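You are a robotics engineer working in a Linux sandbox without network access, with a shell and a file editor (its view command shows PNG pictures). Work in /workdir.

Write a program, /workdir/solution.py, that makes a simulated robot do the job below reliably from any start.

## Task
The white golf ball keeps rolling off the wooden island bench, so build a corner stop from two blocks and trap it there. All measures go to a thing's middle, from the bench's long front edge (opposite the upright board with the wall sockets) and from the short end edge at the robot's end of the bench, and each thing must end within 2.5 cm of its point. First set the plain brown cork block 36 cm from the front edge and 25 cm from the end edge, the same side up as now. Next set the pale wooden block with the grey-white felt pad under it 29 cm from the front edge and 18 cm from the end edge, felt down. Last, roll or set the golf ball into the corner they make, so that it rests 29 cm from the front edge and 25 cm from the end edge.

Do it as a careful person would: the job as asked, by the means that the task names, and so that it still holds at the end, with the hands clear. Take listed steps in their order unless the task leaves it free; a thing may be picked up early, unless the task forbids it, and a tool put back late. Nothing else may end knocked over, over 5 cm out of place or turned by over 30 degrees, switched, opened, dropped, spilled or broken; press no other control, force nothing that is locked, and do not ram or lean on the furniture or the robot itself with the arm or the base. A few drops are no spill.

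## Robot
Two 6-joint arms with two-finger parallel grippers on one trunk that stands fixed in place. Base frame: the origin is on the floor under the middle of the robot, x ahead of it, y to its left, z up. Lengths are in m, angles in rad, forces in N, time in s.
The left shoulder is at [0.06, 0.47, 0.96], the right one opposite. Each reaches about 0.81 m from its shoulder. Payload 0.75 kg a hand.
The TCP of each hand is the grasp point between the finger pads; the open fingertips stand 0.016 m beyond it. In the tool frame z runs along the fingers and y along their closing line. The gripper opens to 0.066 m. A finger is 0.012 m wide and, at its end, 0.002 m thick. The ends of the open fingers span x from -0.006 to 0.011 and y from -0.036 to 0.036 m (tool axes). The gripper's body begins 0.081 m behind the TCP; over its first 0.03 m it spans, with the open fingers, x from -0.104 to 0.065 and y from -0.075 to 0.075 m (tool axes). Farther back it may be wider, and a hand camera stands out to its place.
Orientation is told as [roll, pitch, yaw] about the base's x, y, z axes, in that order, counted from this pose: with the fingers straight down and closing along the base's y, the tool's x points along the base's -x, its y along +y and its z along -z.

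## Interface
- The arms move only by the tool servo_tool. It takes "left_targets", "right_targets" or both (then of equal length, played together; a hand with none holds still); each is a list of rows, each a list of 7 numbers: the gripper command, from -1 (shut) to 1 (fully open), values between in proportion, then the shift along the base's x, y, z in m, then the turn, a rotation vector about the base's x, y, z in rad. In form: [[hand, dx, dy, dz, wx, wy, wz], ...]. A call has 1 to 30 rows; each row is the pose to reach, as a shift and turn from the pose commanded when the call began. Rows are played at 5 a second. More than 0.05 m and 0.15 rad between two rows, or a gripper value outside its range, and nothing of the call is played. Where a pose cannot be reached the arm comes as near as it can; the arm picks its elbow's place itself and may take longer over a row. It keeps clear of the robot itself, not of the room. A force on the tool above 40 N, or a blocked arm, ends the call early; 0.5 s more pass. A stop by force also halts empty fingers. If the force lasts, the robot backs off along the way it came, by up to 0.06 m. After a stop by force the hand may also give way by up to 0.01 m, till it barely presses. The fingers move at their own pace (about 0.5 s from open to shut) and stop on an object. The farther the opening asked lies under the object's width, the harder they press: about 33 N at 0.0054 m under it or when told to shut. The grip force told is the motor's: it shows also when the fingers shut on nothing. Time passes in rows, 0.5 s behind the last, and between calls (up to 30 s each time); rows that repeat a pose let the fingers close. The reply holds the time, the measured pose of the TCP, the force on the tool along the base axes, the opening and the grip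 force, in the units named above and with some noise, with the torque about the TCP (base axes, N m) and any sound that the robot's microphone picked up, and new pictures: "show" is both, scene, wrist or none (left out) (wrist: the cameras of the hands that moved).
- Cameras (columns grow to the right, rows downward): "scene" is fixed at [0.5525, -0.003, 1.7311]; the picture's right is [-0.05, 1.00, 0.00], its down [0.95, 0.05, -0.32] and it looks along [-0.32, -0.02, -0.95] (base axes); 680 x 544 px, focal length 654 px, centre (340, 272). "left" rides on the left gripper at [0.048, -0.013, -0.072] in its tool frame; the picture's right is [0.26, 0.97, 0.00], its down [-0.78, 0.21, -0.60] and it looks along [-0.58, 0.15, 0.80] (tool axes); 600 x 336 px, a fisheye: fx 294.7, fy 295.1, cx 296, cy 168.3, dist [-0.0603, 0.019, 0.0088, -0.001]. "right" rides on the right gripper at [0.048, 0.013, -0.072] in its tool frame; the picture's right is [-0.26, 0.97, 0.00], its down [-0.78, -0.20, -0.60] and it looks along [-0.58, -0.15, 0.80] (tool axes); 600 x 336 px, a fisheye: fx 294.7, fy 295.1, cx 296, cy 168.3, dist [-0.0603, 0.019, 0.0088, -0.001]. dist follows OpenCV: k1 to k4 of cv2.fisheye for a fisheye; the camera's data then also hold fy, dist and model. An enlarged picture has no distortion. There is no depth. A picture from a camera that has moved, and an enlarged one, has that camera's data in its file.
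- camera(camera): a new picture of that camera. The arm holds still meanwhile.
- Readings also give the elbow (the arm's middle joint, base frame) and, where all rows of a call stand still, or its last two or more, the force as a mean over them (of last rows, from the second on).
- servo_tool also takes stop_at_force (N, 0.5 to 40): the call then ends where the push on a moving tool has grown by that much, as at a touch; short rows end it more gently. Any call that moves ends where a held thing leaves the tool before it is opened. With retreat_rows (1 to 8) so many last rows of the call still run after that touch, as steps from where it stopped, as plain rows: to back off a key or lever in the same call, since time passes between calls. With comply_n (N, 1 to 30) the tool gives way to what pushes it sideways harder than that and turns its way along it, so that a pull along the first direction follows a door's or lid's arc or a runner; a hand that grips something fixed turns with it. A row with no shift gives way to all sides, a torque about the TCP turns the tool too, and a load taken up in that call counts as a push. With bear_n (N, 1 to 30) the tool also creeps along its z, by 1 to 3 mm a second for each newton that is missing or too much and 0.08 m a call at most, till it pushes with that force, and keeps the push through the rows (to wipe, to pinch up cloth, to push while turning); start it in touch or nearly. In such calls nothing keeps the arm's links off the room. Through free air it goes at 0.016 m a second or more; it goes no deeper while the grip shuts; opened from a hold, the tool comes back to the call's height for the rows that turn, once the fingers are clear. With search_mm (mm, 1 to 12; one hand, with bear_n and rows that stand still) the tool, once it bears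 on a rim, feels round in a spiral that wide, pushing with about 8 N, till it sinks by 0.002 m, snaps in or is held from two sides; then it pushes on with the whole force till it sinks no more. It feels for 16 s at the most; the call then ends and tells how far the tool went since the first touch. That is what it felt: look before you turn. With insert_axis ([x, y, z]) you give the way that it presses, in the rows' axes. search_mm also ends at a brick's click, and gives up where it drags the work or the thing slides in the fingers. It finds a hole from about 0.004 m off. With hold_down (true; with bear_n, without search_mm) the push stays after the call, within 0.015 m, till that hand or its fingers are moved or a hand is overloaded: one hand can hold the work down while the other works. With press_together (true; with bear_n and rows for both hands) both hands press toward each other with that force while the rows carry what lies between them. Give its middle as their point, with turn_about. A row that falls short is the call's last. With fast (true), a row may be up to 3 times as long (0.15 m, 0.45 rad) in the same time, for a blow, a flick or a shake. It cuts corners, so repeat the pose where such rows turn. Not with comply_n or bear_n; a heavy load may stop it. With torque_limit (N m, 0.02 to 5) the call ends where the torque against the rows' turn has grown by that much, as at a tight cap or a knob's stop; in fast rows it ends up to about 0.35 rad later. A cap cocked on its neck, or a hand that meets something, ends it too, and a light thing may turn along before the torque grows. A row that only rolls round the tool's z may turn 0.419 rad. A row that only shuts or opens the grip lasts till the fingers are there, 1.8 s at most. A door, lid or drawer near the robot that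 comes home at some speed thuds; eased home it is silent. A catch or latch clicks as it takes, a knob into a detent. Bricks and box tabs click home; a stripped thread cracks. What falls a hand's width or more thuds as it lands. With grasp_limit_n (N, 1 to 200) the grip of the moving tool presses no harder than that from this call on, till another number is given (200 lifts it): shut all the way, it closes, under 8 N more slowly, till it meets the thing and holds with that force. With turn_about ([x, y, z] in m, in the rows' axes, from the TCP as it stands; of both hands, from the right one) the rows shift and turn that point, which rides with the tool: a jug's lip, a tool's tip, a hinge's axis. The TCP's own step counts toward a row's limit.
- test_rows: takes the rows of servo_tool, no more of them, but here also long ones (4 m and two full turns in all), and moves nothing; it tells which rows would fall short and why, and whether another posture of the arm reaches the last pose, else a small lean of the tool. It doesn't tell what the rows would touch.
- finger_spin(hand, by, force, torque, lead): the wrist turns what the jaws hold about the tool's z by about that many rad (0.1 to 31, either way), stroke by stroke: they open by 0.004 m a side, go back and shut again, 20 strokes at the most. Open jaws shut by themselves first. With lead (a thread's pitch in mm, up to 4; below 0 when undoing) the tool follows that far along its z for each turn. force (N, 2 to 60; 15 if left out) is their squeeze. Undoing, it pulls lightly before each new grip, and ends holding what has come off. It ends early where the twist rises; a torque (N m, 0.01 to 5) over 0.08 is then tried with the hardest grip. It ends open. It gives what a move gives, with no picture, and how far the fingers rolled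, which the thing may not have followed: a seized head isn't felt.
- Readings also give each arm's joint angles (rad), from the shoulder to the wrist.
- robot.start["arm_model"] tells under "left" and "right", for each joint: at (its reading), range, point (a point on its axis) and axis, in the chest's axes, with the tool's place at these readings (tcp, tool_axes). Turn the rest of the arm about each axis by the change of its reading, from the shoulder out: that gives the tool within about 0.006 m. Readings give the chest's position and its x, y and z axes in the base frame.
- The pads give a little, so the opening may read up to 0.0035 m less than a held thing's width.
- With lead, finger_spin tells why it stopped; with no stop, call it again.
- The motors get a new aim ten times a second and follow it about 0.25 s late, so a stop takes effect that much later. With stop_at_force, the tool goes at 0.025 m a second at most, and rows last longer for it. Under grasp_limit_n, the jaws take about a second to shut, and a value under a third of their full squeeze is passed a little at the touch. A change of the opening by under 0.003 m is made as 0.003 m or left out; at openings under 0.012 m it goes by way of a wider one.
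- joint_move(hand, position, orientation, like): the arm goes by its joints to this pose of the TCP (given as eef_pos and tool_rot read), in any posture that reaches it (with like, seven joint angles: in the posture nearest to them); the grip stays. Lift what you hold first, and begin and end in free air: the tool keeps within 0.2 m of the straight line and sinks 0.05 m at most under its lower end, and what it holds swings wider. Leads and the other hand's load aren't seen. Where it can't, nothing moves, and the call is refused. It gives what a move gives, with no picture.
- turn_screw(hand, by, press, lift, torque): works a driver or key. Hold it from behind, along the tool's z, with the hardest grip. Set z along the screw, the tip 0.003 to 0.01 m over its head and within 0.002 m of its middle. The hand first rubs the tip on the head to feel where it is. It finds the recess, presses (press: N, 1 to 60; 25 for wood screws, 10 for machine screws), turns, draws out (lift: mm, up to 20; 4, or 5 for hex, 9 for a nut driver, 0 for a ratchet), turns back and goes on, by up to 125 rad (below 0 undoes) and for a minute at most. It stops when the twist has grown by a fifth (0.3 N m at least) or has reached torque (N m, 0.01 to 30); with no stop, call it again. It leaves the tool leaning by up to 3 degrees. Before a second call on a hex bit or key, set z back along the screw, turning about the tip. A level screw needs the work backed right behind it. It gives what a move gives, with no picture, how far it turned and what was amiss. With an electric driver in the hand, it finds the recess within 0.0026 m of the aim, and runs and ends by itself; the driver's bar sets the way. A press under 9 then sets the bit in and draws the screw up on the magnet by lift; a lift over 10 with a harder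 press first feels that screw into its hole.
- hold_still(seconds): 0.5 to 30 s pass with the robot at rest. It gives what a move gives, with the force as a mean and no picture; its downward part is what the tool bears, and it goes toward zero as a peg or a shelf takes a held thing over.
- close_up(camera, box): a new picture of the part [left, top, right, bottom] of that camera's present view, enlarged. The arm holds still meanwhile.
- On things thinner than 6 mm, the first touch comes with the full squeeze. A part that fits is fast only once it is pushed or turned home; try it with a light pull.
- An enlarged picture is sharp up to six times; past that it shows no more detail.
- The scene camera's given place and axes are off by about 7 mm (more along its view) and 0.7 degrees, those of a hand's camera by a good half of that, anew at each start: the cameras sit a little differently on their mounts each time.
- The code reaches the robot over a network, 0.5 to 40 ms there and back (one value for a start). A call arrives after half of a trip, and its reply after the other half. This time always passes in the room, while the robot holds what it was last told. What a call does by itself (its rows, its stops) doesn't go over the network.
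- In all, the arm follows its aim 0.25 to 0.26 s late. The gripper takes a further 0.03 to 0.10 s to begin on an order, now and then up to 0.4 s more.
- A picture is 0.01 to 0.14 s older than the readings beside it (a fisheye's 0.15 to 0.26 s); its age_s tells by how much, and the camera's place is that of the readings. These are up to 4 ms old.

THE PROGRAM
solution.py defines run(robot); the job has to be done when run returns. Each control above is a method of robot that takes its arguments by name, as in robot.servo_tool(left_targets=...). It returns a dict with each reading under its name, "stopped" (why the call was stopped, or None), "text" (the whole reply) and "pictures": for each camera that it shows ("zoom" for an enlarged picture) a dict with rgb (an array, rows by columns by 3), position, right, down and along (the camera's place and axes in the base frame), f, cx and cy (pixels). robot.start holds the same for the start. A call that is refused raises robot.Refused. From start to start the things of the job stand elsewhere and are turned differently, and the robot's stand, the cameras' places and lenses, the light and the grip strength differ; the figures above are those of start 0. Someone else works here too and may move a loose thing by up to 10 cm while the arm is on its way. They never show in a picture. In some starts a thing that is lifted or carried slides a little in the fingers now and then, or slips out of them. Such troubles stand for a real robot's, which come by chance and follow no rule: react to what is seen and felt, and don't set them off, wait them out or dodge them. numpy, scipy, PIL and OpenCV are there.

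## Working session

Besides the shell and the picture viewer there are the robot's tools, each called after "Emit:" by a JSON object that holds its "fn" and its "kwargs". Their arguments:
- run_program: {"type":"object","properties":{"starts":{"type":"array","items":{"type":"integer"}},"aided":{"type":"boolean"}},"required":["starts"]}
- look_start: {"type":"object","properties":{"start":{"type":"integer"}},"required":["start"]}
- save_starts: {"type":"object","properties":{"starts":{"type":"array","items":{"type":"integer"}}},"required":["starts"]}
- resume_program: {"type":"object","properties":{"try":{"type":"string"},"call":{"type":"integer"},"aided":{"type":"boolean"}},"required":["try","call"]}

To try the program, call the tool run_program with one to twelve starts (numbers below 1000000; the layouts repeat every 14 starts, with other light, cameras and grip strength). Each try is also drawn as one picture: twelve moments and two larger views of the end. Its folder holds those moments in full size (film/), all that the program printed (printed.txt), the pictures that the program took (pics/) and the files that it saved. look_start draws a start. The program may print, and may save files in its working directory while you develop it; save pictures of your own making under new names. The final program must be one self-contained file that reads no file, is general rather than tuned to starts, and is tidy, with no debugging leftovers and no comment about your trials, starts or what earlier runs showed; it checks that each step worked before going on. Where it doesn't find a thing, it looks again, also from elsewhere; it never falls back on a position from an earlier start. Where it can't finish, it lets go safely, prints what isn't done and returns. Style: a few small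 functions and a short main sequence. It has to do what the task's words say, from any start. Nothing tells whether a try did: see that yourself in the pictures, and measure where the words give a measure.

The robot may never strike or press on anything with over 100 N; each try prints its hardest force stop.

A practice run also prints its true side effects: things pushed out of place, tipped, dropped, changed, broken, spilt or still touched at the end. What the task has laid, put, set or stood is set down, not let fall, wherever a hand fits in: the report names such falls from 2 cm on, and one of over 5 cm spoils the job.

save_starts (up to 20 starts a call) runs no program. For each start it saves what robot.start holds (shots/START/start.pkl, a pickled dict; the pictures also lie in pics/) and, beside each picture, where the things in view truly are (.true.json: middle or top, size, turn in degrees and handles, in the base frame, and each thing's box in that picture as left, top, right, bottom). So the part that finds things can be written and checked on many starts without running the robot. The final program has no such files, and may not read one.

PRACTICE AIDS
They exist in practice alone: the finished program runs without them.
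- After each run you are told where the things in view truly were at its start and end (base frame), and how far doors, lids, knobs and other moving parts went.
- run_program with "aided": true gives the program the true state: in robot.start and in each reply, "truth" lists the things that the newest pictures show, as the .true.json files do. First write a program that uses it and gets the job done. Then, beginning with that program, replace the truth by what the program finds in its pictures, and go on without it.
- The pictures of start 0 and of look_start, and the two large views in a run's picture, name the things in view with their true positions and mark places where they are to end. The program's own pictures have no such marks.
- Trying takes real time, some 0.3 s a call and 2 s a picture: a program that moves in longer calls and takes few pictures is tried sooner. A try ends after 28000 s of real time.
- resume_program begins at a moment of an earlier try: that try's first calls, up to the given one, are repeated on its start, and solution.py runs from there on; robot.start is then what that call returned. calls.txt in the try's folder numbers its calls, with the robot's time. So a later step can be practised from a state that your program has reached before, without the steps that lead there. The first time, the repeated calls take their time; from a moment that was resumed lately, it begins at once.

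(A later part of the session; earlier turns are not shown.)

View /workdir/pics/m.png

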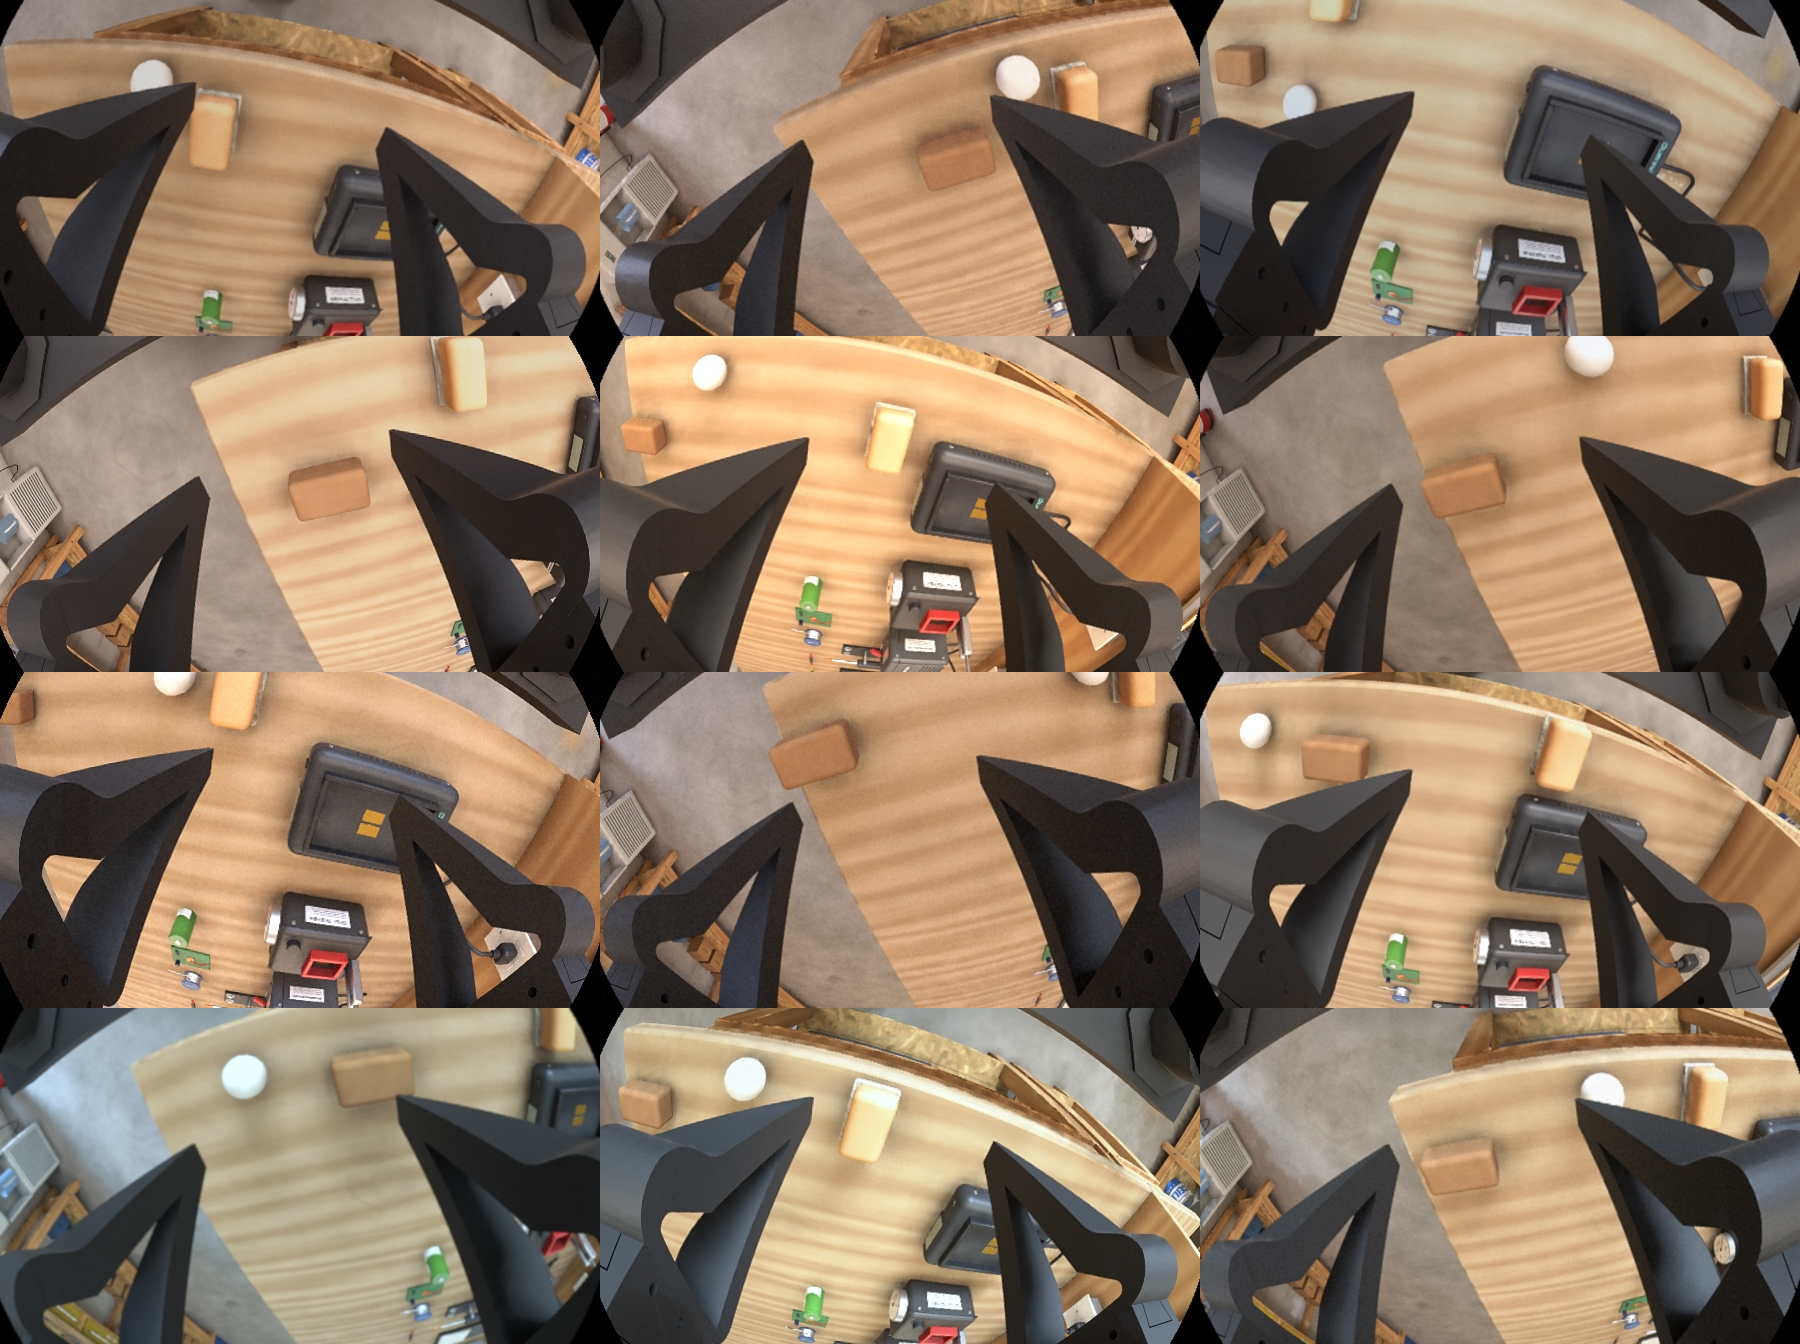

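```bash
cd /workdir; cat > dev.py <<'E'
import pickle, json, numpy as np, cv2, glob
from scipy.spatial.transform import Rotation as Rot
from scipy.optimize import least_squares
def camR(p): return np.array([p['right'],p['down'],p['along']],float).T
def proj(p,P,R=None,t=None):
    R=camR(p) if R is None else R; t=np.array(p['position']) if t is None else t
    q=(np.asarray(P)-t)@R
    if p.get('model')=='fisheye':
        r=np.hypot(q[...,0],q[...,1]); th=np.arctan2(r,q[...,2]); k=p['dist']
        d=th*(1+k[0]*th**2+k[1]*th**4+k[2]*th**6+k[3]*th**8)/np.maximum(r,1e-9)
        return np.stack([p['cx']+p['f']*q[...,0]*d,p['cy']+p['fy']*q[...,1]*d],-1)
    return np.stack([p['cx']+p['f']*q[...,0]/q[...,2],p['cy']+p['f']*q[...,1]/q[...,2]],-1)
def load(i):
    s=pickle.load(open(f'shots/{i}/start.pkl','rb'))
    T={c:{t['name']:t for t in json.load(open(f'shots/{i}/pics/000_{c}.true.json'))['things']} for c in ['scene','left','right']}
    return s,T
def corners(t):
    c=np.array(t['centre']); s=np.array(t['size'])/2
    if t['name']=='golf ball':
        v=np.random.RandomState(0).randn(3000,3); v/=np.linalg.norm(v,axis=1)[:,None]; return c+v*.02135
    g=np.array([[a,b,d] for a in(-1,1) for b in(-1,1) for d in(-1,1)])*s
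    return c+Rot.from_euler('z',t['yaw'],degrees=True).apply(g)
E
cat > t1.py <<'E'
from dev import *
from PIL import Image
np.set_printoptions(precision=1,suppress=True,linewidth=200)
for i in [0,1,2,3]:
    s,T=load(i)
    for c in ['scene','left','right']:
        p=s['pictures'][c]
        for n,t in T[c].items():
            if 'box' in t and 'size' in t:
                u=proj(p,corners(t)); print(i,c,n,t['box'],np.r_[u.min(0),u.max(0)]-t['box'])
W=Image.new('RGB',(1600,800))
k=0
for i,c in [(0,'left'),(1,'right'),(3,'left'),(13,'left'),(0,'scene'),(1,'scene'),(7,'scene'),(10,'scene')]:
    s,T=load(i); b=T[c]['felt block']['box']; x=(b[0]+b[2])//2;y=(b[1]+b[3])//2
    W.paste(Image.fromarray(s['pictures'][c]['rgb']).crop((x-50,y-50,x+50,y+50)).resize((400,400),Image.BICUBIC),((k%4)*400,(k//4)*400));k+=1
W.save('pics/m.png')
E
python3 t1.py
```

```text
0 scene waxing cork [240, 346, 302, 386] [-0.6 -7.5  1.1 -5. ]
0 scene felt block [365, 321, 400, 379] [ 0.7 -7.4  3.8 -4.4]
0 scene golf ball [319, 299, 350, 331] [ 0.9 -5.7  2.3 -5.2]
0 scene pack charger [486, 365, 633, 472] [-0.5 -8.   9.7 -1.3]
0 scene cell tester [505, 539, 600, 544] [-14.9  -4.2  68.2 133.1]
0 left felt block [189, 86, 242, 171] [ 5.2 -6.  13.3 -2.4]
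0 left golf ball [129, 57, 175, 93] [13.1 -6.6 11.1  2.6]
0 left pack charger [313, 164, 447, 266] [ 0.4 -9.  27.7  2.9]
0 left cell tester [288, 271, 390, 371] [-6.2 -8.3 -1.1 -4.2]
0 right waxing cork [316, 125, 395, 192] [-12.8   0.1 -11.2   0.8]
0 right felt block [447, 54, 502, 122] [-3.8 19.6 -5.5 31.8]
0 right golf ball [393, 53, 442, 102] [-2.6  8.7 -7.3  5. ]
0 right pack charger [532, 37, 620, 148] [-6.8 55.2 11.5 52.3]
0 right cell tester [523, 221, 559, 266] [-23.9 -25.1  46.7  47.4]
1 scene waxing cork [341, 222, 383, 266] [-2.4 -0.5  6.3  7. ]
1 scene felt block [308, 311, 355, 362] [-3.5 -0.5 -1.6  4.3]
1 scene golf ball [288, 251, 313, 276] [-1.2  3.8 -1.   3.9]
1 scene pack charger [80, 351, 211, 460] [ -9.1 -22.6   2.7   4.1]
1 scene cell tester [22, 244, 136, 347] [-14.9 -26.1   7.7   3.4]
1 scene green d cell [155, 194, 181, 226] [-3.5 -2.7  4.   5.3]
1 left waxing cork [6, 27, 75, 98] [-10.3   8.5 -21.3 -15.6]
1 left felt block [93, -64, 179, 35] [ -4.9  -1.4 -20.7 -22. ]
1 left golf ball [81, 81, 119, 120] [-11.7  -4.8 -14.8  -4.9]
1 left pack charger [302, 64, 482, 212] [ -9.5 -17.1   9.9   1. ]
1 left cell tester [272, 222, 392, 351] [-16.5 -13.7   1.4  -1.6]
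1 left green d cell [167, 238, 203, 285] [ -6.7  -8.5 -10.7  -5.8]
1 right waxing cork [288, 121, 370, 186] [ -3.9 -10.6  -0.2  -5.3]
1 right felt block [423, -12, 498, 83] [ 5.7  5.7 -5.8 -7. ]
1 right pack charger [549, 32, 620, 145] [11.6 22.5 40.9 13. ]
1 right cell tester [538, 221, 568, 257] [ -6.6 -56.6  75.3  28.9]
2 scene waxing cork [212, 329, 277, 375] [ 6.3  2.5 10.1  6.7]
2 scene felt block [361, 316, 402, 379] [ 9.9  0.9 13.6  4.1]
2 scene golf ball [292, 336, 324, 369] [ 8.5  3.7 10.4  4.9]
2 scene pack charger [465, 368, 613, 492] [10.8 -2.3 23.1  7.3]
2 left waxing cork [54, 84, 120, 143] [-16.1  -7.7 -17.6 -11.6]
2 left felt block [196, 67, 252, 152] [-20.6 -16.4 -12.6 -11.1]
2 left golf ball [118, 97, 157, 130] [-15.6 -14.5 -16.6  -6.3]
2 left pack charger [309, 142, 467, 253] [-14.1 -22.1   4.2  -0.2]
2 left cell tester [283, 258, 385, 365] [-19.2 -12.1  -5.4  -2.9]
2 left green d cell [190, 271, 222, 311] [-11.2 -10.4 -16.6  -7.1]
2 left pack charger plug [484, 304, 498, 314] [-11.7 -15.3   4.6  10. ]
2 right waxing cork [312, 93, 396, 162] [-20.4   9.7 -18.6  11.6]
2 right felt block [468, 15, 540, 111] [ -6.9  25.4 -24.5   8.9]
2 right golf ball [413, 79, 450, 96] [-22.5  12.9 -17.4  39.5]
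2 right pack charger [544, 28, 619, 136] [-8.1 37.3 23.3 38.5]
2 right cell tester [531, 201, 587, 259] [-22.  -24.5  34.7  40.9]
2 right green d cell [459, 240, 485, 280] [-15.6   5.4 -11.1   8.5]
3 scene waxing cork [169, 456, 239, 500] [  1.5 -20.9   6.2  -5.4]
3 scene felt block [445, 327, 497, 391] [  4.9 -15.1  11.3  -9.9]
3 scene golf ball [280, 349, 312, 382] [  3.3 -10.2   5.1  -9.1]
3 scene pack charger [508, 305, 668, 432] [  1.4 -21.2  21.6  -6.8]
3 scene cell tester [578, 465, 680, 544] [ -2.8 -26.5 113.2  47.3]
3 left waxing cork [17, 71, 72, 125] [-3.9  3.5 -9.7 -8.3]
3 left felt block [264, 66, 317, 139] [-12.1   0.1  -7.8   5.4]
3 left golf ball [87, 13, 132, 60] [ 0.9  2.5 -9.9 -8.5]
3 left pack charger [310, 104, 455, 211] [-12.6  -2.9   2.   15.6]
3 left cell tester [287, 222, 383, 326] [-19.4   0.   -5.6  10.7]
3 left green d cell [197, 238, 224, 277] [ -9.9   1.2 -11.6   3.6]
3 right waxing cork [220, 117, 307, 183] [-11.5 -21.6  -8.6 -14.9]
3 right felt block [523, -1, 597, 95] [ 12.6  11.3 -12.5 -15.9]
3 right golf ball [362, -9, 418, 44] [ -4.6 -12.3 -10.  -17.6]
3 right pack charger [553, 15, 619, 139] [ 9.  16.4 44.  -2.6]
```

View /workdir/pics/m.png

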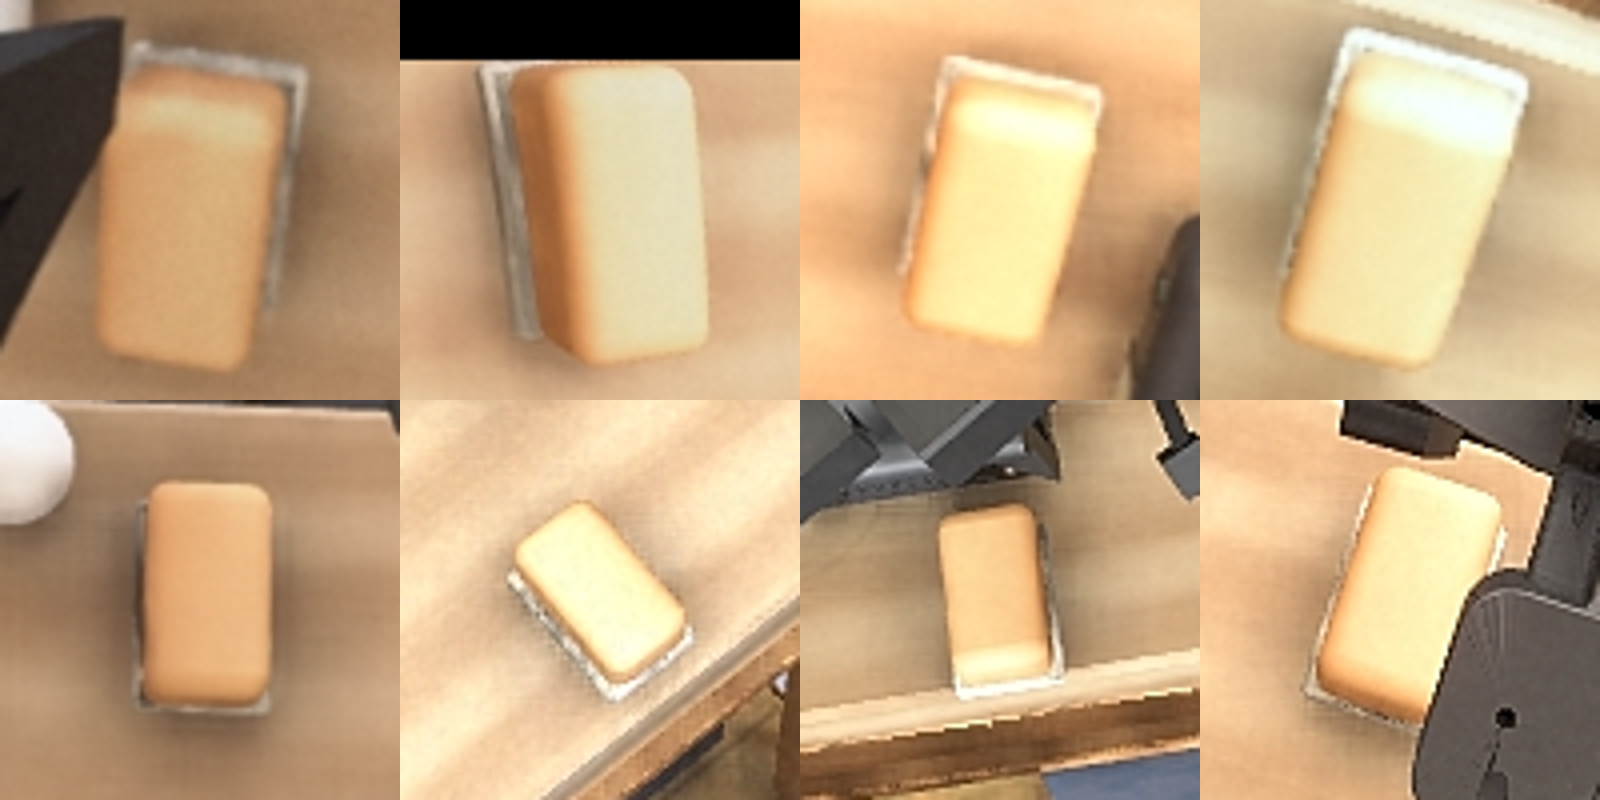

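```bash
cd /workdir; cat > t2.py <<'E'
from dev import *
from PIL import Image
xs=np.arange(0.85,0.05,-0.002); ys=np.arange(0.65,-0.45,-0.002)
X,Y=np.meshgrid(xs,ys,indexing='ij')
out=[]
for i in [1,7,13,12]:
    s,T=load(i); p=s['pictures']['scene']
    u=proj(p,np.stack([X,Y,X*0+.88],-1)).astype(np.float32)
    im=cv2.remap(p['rgb'],u[...,0],u[...,1],cv2.INTER_CUBIC)
    im=cv2.resize(im,None,fx=1.5,fy=1.5)
    for x in np.arange(.1,.85,.1): cv2.putText(im,f'{x:.1f}',(0,int((.85-x)/.002*1.5)),0,.4,(0,255,0))
    for y in np.arange(-.4,.65,.1): cv2.putText(im,f'|{y:.1f}',(int((.65-y)/.002*1.5),12),0,.4,(0,255,0))
    out.append(im)
Image.fromarray(np.vstack([np.hstack(out[:2]),np.hstack(out[2:])])).save('pics/m.png')
E
python3 t2.py
```

```text
(no output)
```

View /workdir/pics/m.png

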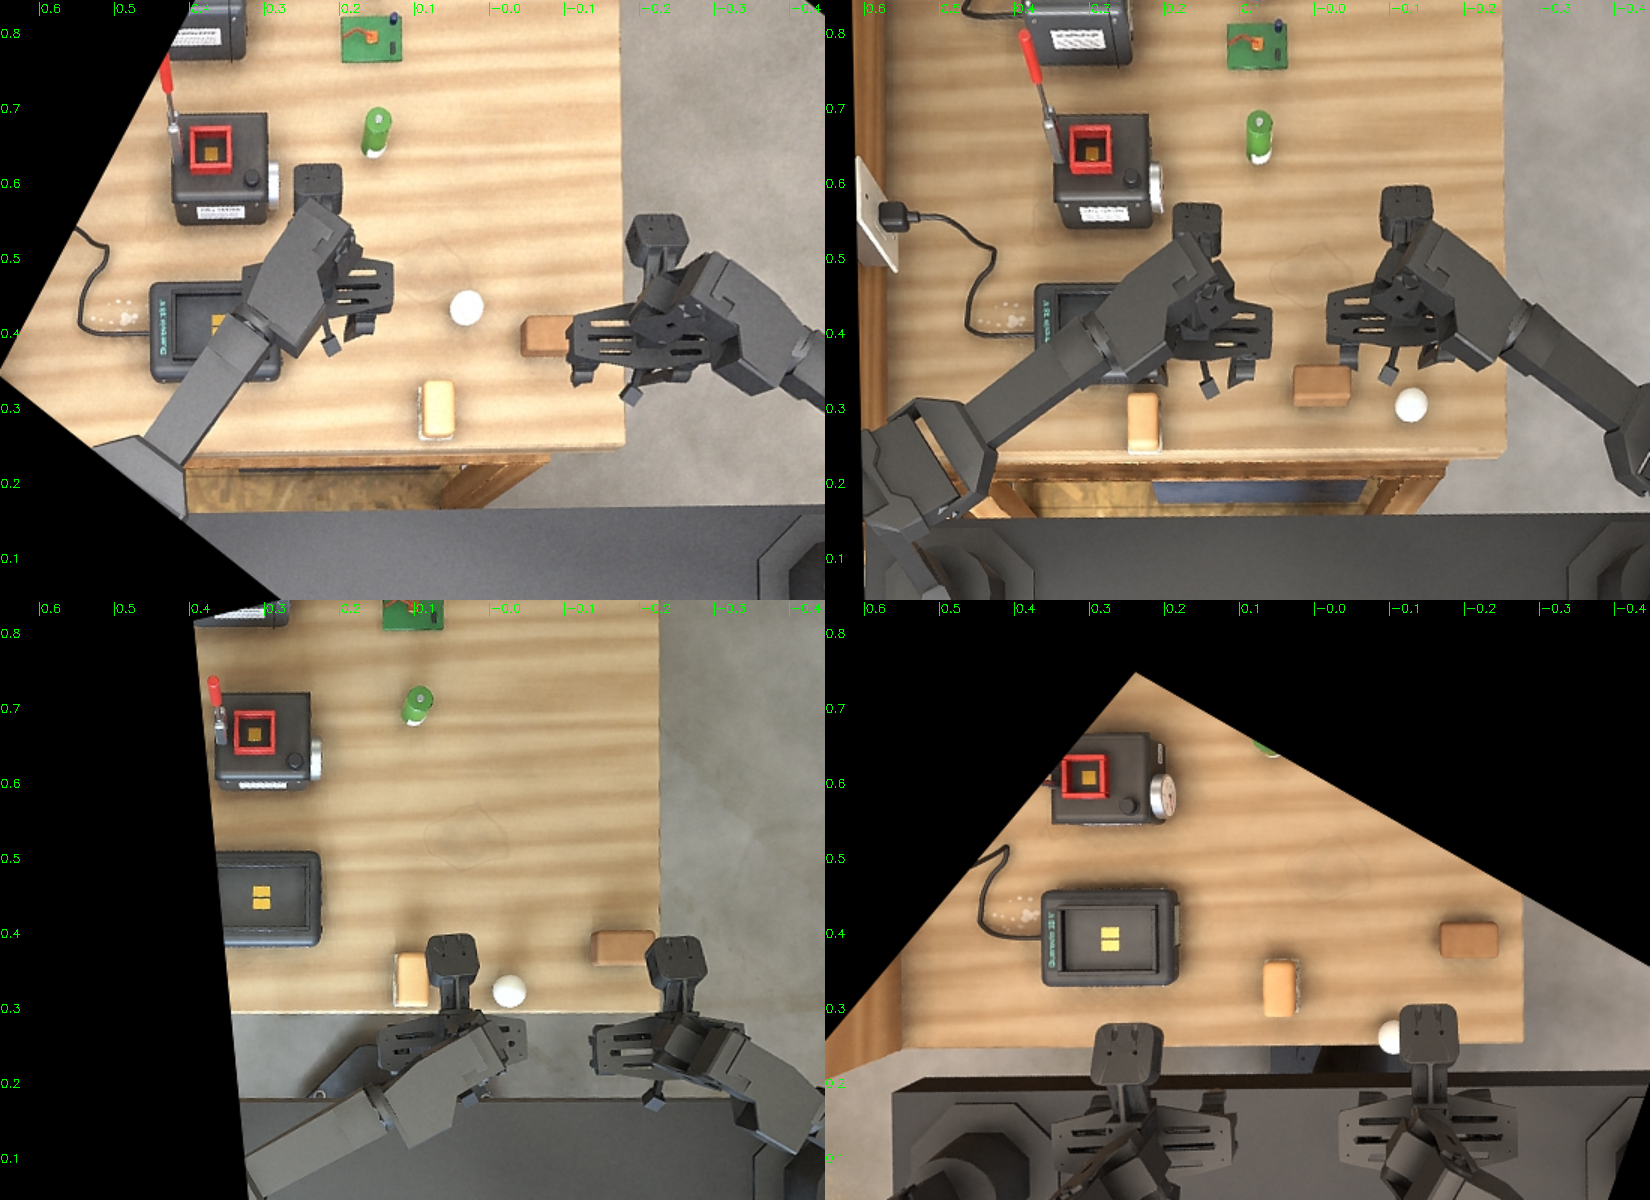

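```bash
cd /workdir; df -h . | tail -1; cat > solution.py <<'E'
import pickle
import numpy as np
from scipy.spatial.transform import Rotation as Rot

SH = {"left": np.array([.06, .47, .96]), "right": np.array([.06, -.47, .96])}
LOG = []
class Arm:
    def __init__(s, robot):
        s.robot = robot; s.r = robot.start; s.grip = {"left": 1., "right": 1.}
    def pose(s, h): return np.r_[s.r[h + "_eef_pos"], s.r[h + "_tool_rot"]]
    def move(s, goals, step=.04, show="none", **kw):
        n = 1
        for h, g in goals.items():
            d = np.array(g) - s.pose(h)
            n = max(n, int(np.ceil(max(np.linalg.norm(d[:3]) / step, np.linalg.norm(d[3:]) / .13))))
        args = {}
        for h, g in goals.items():
            p = s.pose(h); rows = []
            for k in list(range(1, n + 1)) + [n]:
                q = p + (np.array(g) - p) * k / n
                w = (Rot.from_euler("xyz", q[3:]) * Rot.from_euler("xyz", p[3:]).inv()).as_rotvec()
                rows.append([s.grip[h], *(q[:3] - p[:3]), *w])
            args[h + "_targets"] = [[float(v) for v in r] for r in rows]
        s.r = s.robot.servo_tool(show=show, **args, **kw)
        for h, g in goals.items():
            print(h, np.round(g, 3), "err", np.round((s.pose(h) - g) * 1000, 1), s.r["stopped"], s.r[h + "_contact_force"], s.r["time"])
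    def shot(s, cam, tag):
        r = s.robot.camera(camera=cam); r["tag"] = tag; LOG.append(r)
        return r
PARK = {"left": [.04, .22, 1.08, 0, 0, -1.57], "right": [.04, -.22, 1.08, 0, 0, 1.57]}
def axis(head, lean): return np.array([np.sin(lean) * np.cos(head), np.sin(lean) * np.sin(head), -np.cos(lean)])
def lean_for(h, p, head):
    for lean in np.radians(np.arange(10, 41, 5)):
        if np.linalg.norm(p + [0, 0, .03] - .2 * axis(head, lean) - SH[h]) < .59: return lean
def run(robot):
    a = Arm(robot)
    a.move(PARK)
    r = a.shot("scene", "park")
    print(r["text"])
    T = r["truth"]; T = T["things"] if isinstance(T, dict) else T
    T = {t["name"]: t for t in T}
    ch = np.array(T["pack charger"]["centre"]); org = np.array([ch[0] - .15, ch[1] - .543, .9])
    jobs = [(n, np.array(T[n]["centre"])) for n in ["waxing cork", "felt block", "golf ball"]] + [("goal", org + [.25, .29, 0])]
    for n, p in jobs:
        h = "left" if p[1] > -.05 else "right"
        rad = np.arctan2(*(p - SH[h])[1::-1])
        head = {"waxing cork": np.sign(rad) * np.pi / 2, "felt block": 0.}.get(n, rad)
        lean = lean_for(h, p, head) or .5
        lean = max(lean, .3)
        a.move({h: [*(p - .16 * axis(head, lean)), 0, -lean, head]})
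        for d in (.12, .07):
            g = [*(p - d * axis(head, lean)), 0, -lean, head]
            a.move({h: g}); a.move({h: g})
            a.shot(h, (n, d))
        a.shot("scene", (n, "scene"))
        a.move({h: [*(p - .16 * axis(head, lean)), 0, -lean, head]})
        a.move({h: PARK[h]})
    a.shot("scene", "park2")
    pickle.dump(LOG, open("log.pkl", "wb"))
E
```

```text
/dev/vda        252G  1.4G   80G   2% /
```

Emit:
{"fn": "run_program", "kwargs": {"starts": [0,1,7], "aided": true}}

```text
start 0: the program ran to its end; ended at 48 s after 43 calls; force stops 0; side effects: none; picture: runs/003_start0/film.png
truly, at the start (base frame, m): waxing cork middle [0.398, -0.098, 0.897], turned -90.0 degrees; island bench top top [1.4, 0.055, 0.88], turned -90.0 degrees; felt block middle [0.371, 0.046, 0.899], turned 0.0 degrees; golf ball middle [0.328, -0.019, 0.901], turned 151.0 degrees; pack charger middle [0.45, 0.265, 0.906], turned 0.0 degrees; cell test button middle [0.615, 0.215, 0.962], slid to -0.0 (shut 0.0, open 0.005); pack charger cord middle [0.513, 0.417, 0.919]; cell tester probe middle [0.65, 0.306, 1.1], turned to 0.0 degrees (shut 0.0, open 90.0); cell tester middle [0.65, 0.248, 0.952], turned 0.0 degrees
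truly, at the end (base frame, m): waxing cork middle [0.398, -0.098, 0.897], turned -90.0 degrees; island bench top top [1.4, 0.055, 0.88], turned -90.0 degrees; felt block middle [0.407, 0.006, 0.899], turned -2.0 degrees; golf ball middle [0.328, -0.019, 0.901], turned 151.0 degrees
truly, parts that move: cell test button slides from 0 (shut) to 5 (open) mm: -0 at the start, -0 to -0 on the way, -0 at the end; cell tester probe turns from 0 (shut) to 90 (open) degrees: 0 at the start, 0 to 0 on the way, 0 at the end; soldering station switch turns from 0 (shut) to 50 (open) degrees: -0 at the start, -0 to -0 on the way, -0 at the end
 -5.    8. ] None [2.2, -0.1, -8.5] 14.1
left [ 0.324  0.046  1.052  0.    -0.3    0.   ] err [ -3.2   2.4  -1.9  16.  -14.  -16. ] None [-8.9, 16.6, -7.6] 17.5
left [ 0.336  0.046  1.014  0.    -0.3    0.   ] err [ 0.7 -0.4  3.3 -2.  -3.   3. ] None [0.1, -2.1, 5.1] 18.4
left [ 0.336  0.046  1.014  0.    -0.3    0.   ] err [ 0.1  0.1 -2.6  0.  -2.   3. ] None [-0.6, 0.5, 3.0] 19.3
left [ 0.35   0.046  0.966  0.    -0.3    0.   ] err [ 0.1 -0.5  1.3 -4.   2.   2. ] None [0.8, -2.1, 5.8] 20.5
left [ 0.35   0.046  0.966  0.    -0.3    0.   ] err [ 0.1  0.5 -0.8 -2.   3.   2. ] None [1.1, -2.9, 4.8] 21.4
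left [ 0.324  0.046  1.052  0.    -0.3    0.   ] err [  3.8  -1.9 -21.4  40.   19.   -5. ] None [0.5, -0.1, -7.4] 22.8
left [ 0.04  0.22  1.08  0.    0.   -1.57] err [ -0.9  -1.6  21.  -40.   -7.   17. ] None [0.6, -10.9, 5.4] 26.1
left [ 0.305  0.022  1.054  0.    -0.3   -1.069] err [ -2.7   5.6   0.2   2.    0.  -14.6] None [-7.7, 12.6, -5.5] 28.6
left [ 0.311  0.012  1.016  0.    -0.3   -1.069] err [  1.7  -1.7   3.5  -4.  -11.    4.4] None [1.0, 0.0, 4.9] 29.7
left [ 0.311  0.012  1.016  0.    -0.3   -1.069] err [-0.7 -0.5 -0.7 -4.   1.   4.4] None [1.5, -1.8, 5.8] 30.6
left [ 3.180e-01 -1.000e-03  9.680e-01  0.000e+00 -3.000e-01 -1.069e+00] err [-1.2  0.1  0.3  0.   1.  -0.6] None [1.0, -1.3, 6.0] 31.8
left [ 3.180e-01 -1.000e-03  9.680e-01  0.000e+00 -3.000e-01 -1.069e+00] err [-0.3  0.1 -0.7  3.   2.  -3.6] None [1.1, -1.0, 4.8] 32.7
left [ 0.305  0.022  1.054  0.    -0.3   -1.069] err [  0.4  -2.3 -22.6   4.   44.   -3.6] None [0.7, -1.2, -7.1] 34.1
left [ 0.04  0.22  1.08  0.    0.   -1.57] err [  0.7  -2.4  22.8  -3.  -40.    3. ] None [1.0, -12.4, 4.9] 36.6
left [ 0.492  0.067  1.039  0.    -0.524 -0.752] err [-1.9  5.6 -6.4  0.   8.6 -0.3] None [-14.7, 13.1, -4.5] 39.8
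left [ 0.506  0.053  1.004  0.    -0.524 -0.752] err [ 0.   1.6 -1.2  2.   5.6  0.7] None [-14.4, 14.4, -3.6] 40.7
left [ 0.506  0.053  1.004  0.    -0.524 -0.752] err [ 1.5 -1.4  0.1  4.  -8.4 -0.3] None [-8.2, 7.7, -0.7] 41.6
left [ 0.524  0.036  0.961  0.    -0.524 -0.752] err [-2.   0.8 -1.9 -4.  -0.4  4.7] None [-15.7, 14.5, -2.9] 42.8
left [ 0.524  0.036  0.961  0.    -0.524 -0.752] err [ 0.5 -2.1  1.6 -3.  -5.4 -4.3] None [-18.0, 16.2, -4.5] 43.7
left [ 0.492  0.067  1.039  0.    -0.524 -0.752] err [  4.   -4.5 -18.   -4.   27.6  -0.3] None [17.5, -17.0, 3.1] 45.1
left [ 0.04  0.22  1.08  0.    0.   -1.57] err [ -0.6   2.9  23.3   5.  -19.    3. ] None [1.2, -4.8, -2.8] 48.4

start 1: the program ran to its end; ended at 49 s after 43 calls; force stops 0; side effects: none; picture: runs/003_start1/film.png
truly, at the start (base frame, m): waxing cork middle [0.389, -0.072, 0.897], turned -90.0 degrees; island bench top top [1.35, 0.155, 0.88], turned -90.0 degrees; felt block middle [0.295, 0.078, 0.899], turned 0.0 degrees; golf ball middle [0.426, 0.039, 0.901], turned -173.0 degrees; pack charger middle [0.4, 0.365, 0.906], turned 0.0 degrees; cell test button middle [0.565, 0.315, 0.962], slid to -0.0 (shut 0.0, open 0.005); cell tester probe middle [0.6, 0.406, 1.1], turned to 0.0 degrees (shut 0.0, open 90.0); cell tester middle [0.6, 0.348, 0.952], turned 0.0 degrees; pack charger cord middle [0.463, 0.517, 0.919]; green d cell middle [0.65, 0.155, 0.91], turned 0.0 degrees
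truly, at the end (base frame, m): waxing cork middle [0.389, -0.072, 0.897], turned -90.0 degrees; felt block middle [0.295, 0.078, 0.899], turned 0.0 degrees; golf ball middle [0.426, 0.039, 0.901], turned -173.0 degrees; pack charger middle [0.4, 0.365, 0.906], turned 0.0 degrees
truly, parts that move: cell test button slides from 0 (shut) to 5 (open) mm: -0 at the start, -0 to -0 on the way, -0 at the end; cell tester probe turns from 0 (shut) to 90 (open) degrees: 0 at the start, 0 to 0 on the way, 0 at the end; batteries drawer slides from 0 (shut) to 336 (open) mm: 0 at the start, 0 to 0 on the way, 0 at the end; soldering station switch turns from 0 (shut) to 50 (open) degrees: -0 at the start, -0 to -0 on the way, -0 at the end
08  0.    0.    1.57] err [  1.9   2.3  15.2 -35.  -16.    4. ] None [0.2, 8.9, 2.4] 14.4
left [ 0.248  0.078  1.052  0.    -0.3    0.   ] err [ -2.3   0.6   1.6  10.  -13.  -19. ] None [-4.7, 14.5, -7.5] 17.7
left [ 0.26   0.078  1.014  0.    -0.3    0.   ] err [-0.1 -1.   3.9 -2.  -6.   2. ] None [0.3, -1.0, 5.7] 18.9
left [ 0.26   0.078  1.014  0.    -0.3    0.   ] err [-0.5 -0.5  0.1 -2.   1.   6. ] None [-0.6, -1.1, 6.2] 19.8
left [ 0.274  0.078  0.966  0.    -0.3    0.   ] err [-0.3 -0.5  0.  -4.   3.   5. ] None [-0.6, -1.5, 6.6] 21.0
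left [ 0.274  0.078  0.966  0.    -0.3    0.   ] err [ 1.8  0.3 -0.7  2.  -5.   2. ] None [-0.8, 1.8, 4.0] 21.9
left [ 0.248  0.078  1.052  0.    -0.3    0.   ] err [ -0.9  -0.6 -19.5  44.   15.   -9. ] None [2.1, -1.5, -8.4] 23.3
left [ 0.04  0.22  1.08  0.    0.   -1.57] err [  1.3  -3.   15.1 -42.    5.   17. ] None [0.3, -13.0, 4.9] 26.6
left [ 0.395  0.075  1.054  0.    -0.3   -0.867] err [ -3.8   6.2   0.   -2.    0.  -18.2] None [-12.7, 14.0, -6.4] 29.4
left [ 0.403  0.066  1.016  0.    -0.3   -0.867] err [  2.6  -0.7   4.    4.  -11.    7.8] None [1.9, -0.7, 6.8] 30.5
left [ 0.403  0.066  1.016  0.    -0.3   -0.867] err [ 0.3 -0.6 -1.2 -3.   0.   3.8] None [1.7, -1.9, 6.1] 31.4
left [ 0.413  0.055  0.968  0.    -0.3   -0.867] err [-0.2  0.3  1.3 -2.  -2.  -0.2] None [0.5, -0.7, 6.3] 32.6
left [ 0.413  0.055  0.968  0.    -0.3   -0.867] err [ 0.2  0.5 -0.4  0.   0.  -0.2] None [1.6, -1.5, 5.5] 33.5
left [ 0.395  0.075  1.054  0.    -0.3   -0.867] err [  3.1  -4.2 -26.    2.   49.   -0.2] None [3.4, -0.2, -7.4] 34.9
left [ 0.04  0.22  1.08  0.    0.   -1.57] err [ -2.3  -1.   20.7   3.  -35.   -1. ] None [-0.1, -12.2, 4.9] 37.7
left [ 0.463  0.142  1.053  0.    -0.3   -0.683] err [ -4.6   1.4  -1.7  -2.    0.  -10. ] None [-13.9, 9.5, -5.6] 40.6
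left [ 0.472  0.134  1.015  0.    -0.3   -0.683] err [ 2.5 -0.8  6.4 -2.  -7.   4. ] None [0.9, -1.2, 6.4] 41.7
left [ 0.472  0.134  1.015  0.    -0.3   -0.683] err [ 0.4  0.9 -6.1 -2.   5.   4. ] None [6.3, -5.0, 4.9] 42.7
left [ 0.484  0.125  0.967  0.    -0.3   -0.683] err [-0.8  2.5  6.5 -2.  -7.   6. ] None [1.6, -1.9, 6.3] 43.8
left [ 0.484  0.125  0.967  0.    -0.3   -0.683] err [ 0.6  1.5 -0.3  5.  -2.   1. ] None [-2.1, 2.6, 4.2] 44.8
left [ 0.463  0.142  1.053  0.    -0.3   -0.683] err [  1.9  -3.8 -24.7   2.   47.   -5. ] None [2.0, -0.6, -7.6] 46.2
left [ 0.04  0.22  1.08  0.    0.   -1.57] err [  1.5  -0.6  20.4  -2.  -23.    1. ] None [1.3, -4.5, -6.2] 49.1

start 7: the program ran to its end; ended at 48 s after 43 calls; force stops 0; side effects: none; picture: runs/003_start7/film.png
truly, at the start (base frame, m): waxing cork middle [0.331, -0.025, 0.897], turned -90.0 degrees; island bench top top [1.35, 0.055, 0.88], turned -90.0 degrees; felt block middle [0.283, 0.209, 0.899], turned 0.0 degrees; golf ball middle [0.303, -0.142, 0.901], turned -68.0 degrees; pack charger middle [0.4, 0.265, 0.906], turned 0.0 degrees; cell test button middle [0.565, 0.215, 0.962], slid to -0.0 (shut 0.0, open 0.005); cell tester probe middle [0.6, 0.306, 1.1], turned to 0.0 degrees (shut 0.0, open 90.0); pack charger cord middle [0.463, 0.417, 0.919]; cell tester middle [0.6, 0.248, 0.952], turned 0.0 degrees; pack charger plug middle [0.49, 0.485, 1.01], turned 0.0 degrees; green d cell middle [0.65, 0.055, 0.91], turned 0.0 degrees
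truly, at the end (base frame, m): waxing cork middle [0.364, -0.114, 0.897], turned -87.0 degrees; island bench top top [1.35, 0.055, 0.88], turned -90.0 degrees; felt block middle [0.283, 0.209, 0.899], turned 0.0 degrees; golf ball middle [0.303, -0.142, 0.901], turned -68.0 degrees; pack charger middle [0.4, 0.265, 0.906], turned 0.0 degrees
truly, parts that move: cell test button slides from 0 (shut) to 5 (open) mm: -0 at the start, -0 to -0 on the way, -0 at the end; cell tester probe turns from 0 (shut) to 90 (open) degrees: 0 at the start, 0 to 0 on the way, 0 at the end; soldering station switch turns from 0 (shut) to 50 (open) degrees: -0 at the start, -0 to -0 on the way, -0 at the end
0.22  1.08  0.    0.   -1.57] err [  0.1   0.   23.7  32.  -35.   -3. ] None [-1.2, -13.0, 6.6] 14.2
left [ 0.236  0.209  1.052  0.    -0.3    0.   ] err [-2.4  4.4 -0.2  9.  -5.  -9. ] None [-4.5, 10.7, -6.8] 17.5
left [ 0.248  0.209  1.014  0.    -0.3    0.   ] err [ 0.5 -0.6  6.2 -9.  -9.   2. ] None [-1.2, -1.5, 7.2] 18.7
left [ 0.248  0.209  1.014  0.    -0.3    0.   ] err [ 0.1  0.2 -0.7 -5.   0.   5. ] None [-0.5, -2.4, 7.4] 19.6
left [ 0.262  0.209  0.966  0.    -0.3    0.   ] err [-0.3 -2.2 -0.2  3.   3.  -2. ] None [-0.5, -1.6, 7.8] 20.8
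left [ 0.262  0.209  0.966  0.    -0.3    0.   ] err [ 0.5 -0.2 -1.6  7.   5.   2. ] None [0.5, -3.5, 5.8] 21.8
left [ 0.236  0.209  1.052  0.    -0.3    0.   ] err [  1.6   0.9 -12.   29.   12.   -5. ] None [1.6, -0.5, -8.8] 23.2
left [ 0.04  0.22  1.08  0.    0.   -1.57] err [  0.9   2.6   9.3 -31.   -7.   13. ] None [1.5, 9.9, -8.0] 26.6
right [ 0.275 -0.18   1.054  0.    -0.3    0.933] err [-3.6 -4.3  0.7  3.  -3.  10.8] None [-7.2, -8.4, -5.3] 28.7
right [ 0.282 -0.17   1.016  0.    -0.3    0.933] err [  3.1   1.4   6.1   0.  -18.   -6.2] None [0.8, 0.3, 7.7] 29.9
right [ 0.282 -0.17   1.016  0.    -0.3    0.933] err [-0.4  0.3 -0.7 -3.  -2.  -3.2] None [0.3, 0.1, 5.1] 30.9
right [ 0.291 -0.159  0.968  0.    -0.3    0.933] err [-0.8  0.8 -0.2 -4.   3.   5.8] None [1.0, 1.1, 7.3] 32.1
right [ 0.291 -0.159  0.968  0.    -0.3    0.933] err [ 0.5  0.2 -1.  -4.   1.  -0.2] None [0.0, 2.2, 6.7] 33.0
right [ 0.275 -0.18   1.054  0.    -0.3    0.933] err [  1.4  -0.5 -15.7   9.   41.   -3.2] None [0.9, 1.9, -8.7] 34.5
right [ 0.04 -0.22  1.08  0.    0.    1.57] err [  1.3   1.7   8.9  -4.  -16.   -1. ] None [1.6, -1.4, -8.4] 36.6
left [ 0.462  0.051  1.05   0.    -0.349 -0.805] err [-0.8 -1.6 -5.7  0.   5.1 -9.6] None [-19.7, 19.7, -12.1] 39.8
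left [ 0.472  0.042  1.013  0.    -0.349 -0.805] err [ 0.   0.1  5.2 -4.  -6.9  2.4] None [3.4, -3.4, 6.2] 40.7
left [ 0.472  0.042  1.013  0.    -0.349 -0.805] err [ 0.5  0.9 -3.4  0.   3.1  1.4] None [-12.4, 14.0, -5.3] 41.7
left [ 0.483  0.029  0.966  0.    -0.349 -0.805] err [-0.2  0.8 -0.1  2.   9.1  1.4] None [-9.0, 11.0, -0.3] 42.9
left [ 0.483  0.029  0.966  0.    -0.349 -0.805] err [ 1.1 -0.6 -2.8  2.  -1.9  0.4] None [7.4, -7.4, 5.8] 43.8
left [ 0.462  0.051  1.05   0.    -0.349 -0.805] err [  2.2  -2.3 -23.3   2.   38.1  -0.6] None [0.2, 2.1, -9.2] 45.3
left [ 0.04  0.22  1.08  0.    0.   -1.57] err [ -1.8  -4.4  27.3  -2.  -35.    1. ] None [-0.3, -11.3, 5.9] 48.4
```

```bash
cd /workdir; ls runs/003_start0 runs/003_start0/pics | head -50; head -c 1500 runs/003_start0/printed.txt; cat > t3.py <<'E'
from dev import *
from PIL import Image
W=Image.new('RGB',(1800,336*3+480))
L=pickle.load(open('runs/003_start0/log.pkl','rb'))
k=0
for r in L:
    for c,p in r['pictures'].items():
        if c!='scene':
            W.paste(Image.fromarray(p['rgb']),((k%3)*600,(k//3)*336));k+=1
for j,i in enumerate([0,1,7]):
    L=pickle.load(open(f'runs/003_start{i}/log.pkl','rb'))
    W.paste(Image.fromarray(L[0]['pictures']['scene']['rgb']).resize((600,480)),(j*600,336*3))
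W.save('pics/m.png')
print(L[1]['truth'])
E
python3 t3.py
```

```text
runs/003_start0:
calls.txt
film
film.png
log.pkl
pics
printed.txt
solution.py

runs/003_start0/pics:
000_left.json
000_left.png
000_right.json
000_right.png
000_scene.json
000_scene.png
002_scene.json
002_scene.png
006_right.json
006_right.png
010_right.json
010_right.png
011_scene.json
011_scene.png
018_left.json
018_left.png
021_left.json
021_left.png
022_scene.json
022_scene.png
029_left.json
029_left.png
032_left.json
032_left.png
033_scene.json
033_scene.png
040_left.json
040_left.png
043_left.json
043_left.png
044_scene.json
044_scene.png
047_scene.json
047_scene.png
left [ 0.04  0.22  1.08  0.    0.   -1.57] err [  1.1  -2.3   4.1 -17.   10.    6. ] None [0.2, -12.3, 3.4] 3.4
right [ 0.04 -0.22  1.08  0.    0.    1.57] err [  1.9   3.6   4.   12.    7.  -10. ] None [1.3, 12.5, 5.5] 3.4
taken
right [ 0.398 -0.145  1.05   0.    -0.3    1.571] err [-2.8 -5.3 -2.9 14.  -4.   3.2] None [-14.8, -10.0, -8.0] 6.1
right [ 0.398 -0.133  1.012  0.    -0.3    1.571] err [ 4.6 -2.   6.1 -7.  -9.   7.2] None [5.0, 1.1, 6.3] 7.0
right [ 0.398 -0.133  1.012  0.    -0.3    1.571] err [-0.7  0.1 -1.6  1.   0.  -3.8] None [4.6, 1.9, 6.5] 8.0
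right [ 0.398 -0.119  0.964  0.    -0.3    1.571] err [-2.3  0.2  0.8 -3.   3.   0.2] None [3.4, 2.1, 7.6] 9.1
right [ 0.398 -0.119  0.964  0.    -0.3    1.571] err [-2.8  1.1 -3.4  4.   5.   5.2] None [-7.1, -5.3, -0.1] 10.0
right [ 0.398 -0.145  1.05   0.    -0.3    1.571] err [  0.1   1.9 -18.5  31.   21.   -6.8] None [-3.2, -0.1, -9.2] 11.4
right [ 0.04 -0.22  1.08  0.    0.    1.57] err [  3.9   1.3  13.3 -37.   -5.    8. ] None [2.2, -0.1, -8.5] 14.1
left [ 0.324  0.046  1.052  0.    -0.3    0.   ] err [ -3.2   2.4  -1.9  16.  -14.  -16. ] None [-8.9, 16.6, -7.6] 17.5
left [ 0.336  0.046  1.014  0.    -0.3    0.   ] err [ 0.7 -0.4  3.3 -2.  -3.   3. ] None [0.1, -2.1, 5.1] 18.4
left [ 0.336  0.046  1.014  0.    -0.3    0.   ] err [ 0.1  0.1 -2.6  0.  -2.   3. ] None [-0.6, 0.5, 3.0] 19.3
left [ 0.35   0.046  0.966  0.    -0.3    0.   ] err [ 0.1 -0.5  1.3 -4.   2.   2. ] None [0.8, -2.1, 5.8] 20.5
left [ 0.35   0[{'name': 'waxing cork', 'centre': [0.331, -0.025, 0.897], 'size': [0.075, 0.045, 0.035], 'yaw': -90.0, 'tilt': 0, 'foot_top_z': [0.88, 0.915]}, {'name': 'island bench top', 'top': [1.35, 0.055, 0.88], 'size': [0.14, 1.9], 'yaw': -90.0}, {'name': 'felt block', 'centre': [0.283, 0.209, 0.899], 'size': [0.07, 0.045, 0.038], 'yaw': 0.0, 'tilt': 0, 'foot_top_z': [0.88, 0.918]}, {'name': 'golf ball', 'centre': [0.303, -0.142, 0.901], 'size': [0.043, 0.043, 0.043], 'yaw': -68.0, 'tilt': 0, 'foot_top_z': [0.88, 0.923]}, {'name': 'pack charger', 'centre': [0.4, 0.265, 0.906], 'size': [0.125, 0.17, 0.052], 'yaw': 0.0, 'tilt': 0, 'foot_top_z': [0.88, 0.932]}, {'name': 'cell test button', 'centre': [0.565, 0.215, 0.962], 'handles': [[0.565, 0.215, 0.968]], 'moves': 'slides', 'axis': [0.0, 0.0, -1.0], 'now': -0.0, 'shut_open': [0.0, 0.005]}, {'name': 'green d cell', 'centre':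 [0.65, 0.055, 0.91], 'size': [0.033, 0.033, 0.06], 'yaw': 0.0, 'tilt': 0, 'foot_top_z': [0.88, 0.94]}, {'name': 'cell tester', 'centre': [0.6, 0.248, 0.952], 'size': [0.11, 0.134, 0.144], 'yaw': 0.0, 'tilt': 0, 'foot_top_z': [0.88, 1.024]}, {'name': 'cell tester probe', 'centre': [0.6, 0.306, 1.1], 'handles': [[0.6, 0.306, 1.111]], 'moves': 'turns', 'axis': [1.0, 0.0, 0.0], 'pivot': [0.6, 0.306, 1.017], 'now': 0.0, 'shut_open': [0.0, 90.0]}, {'name': 'pack charger cord', 'centre': [0.463, 0.417, 0.919], 'corners': [[0.519, 0.406, 0.885], [0.49, 0.461, 1.01], [0.406, 0.425, 0.89], [0.4, 0.35, 0.9]], 'top_z': 1.01}]
```

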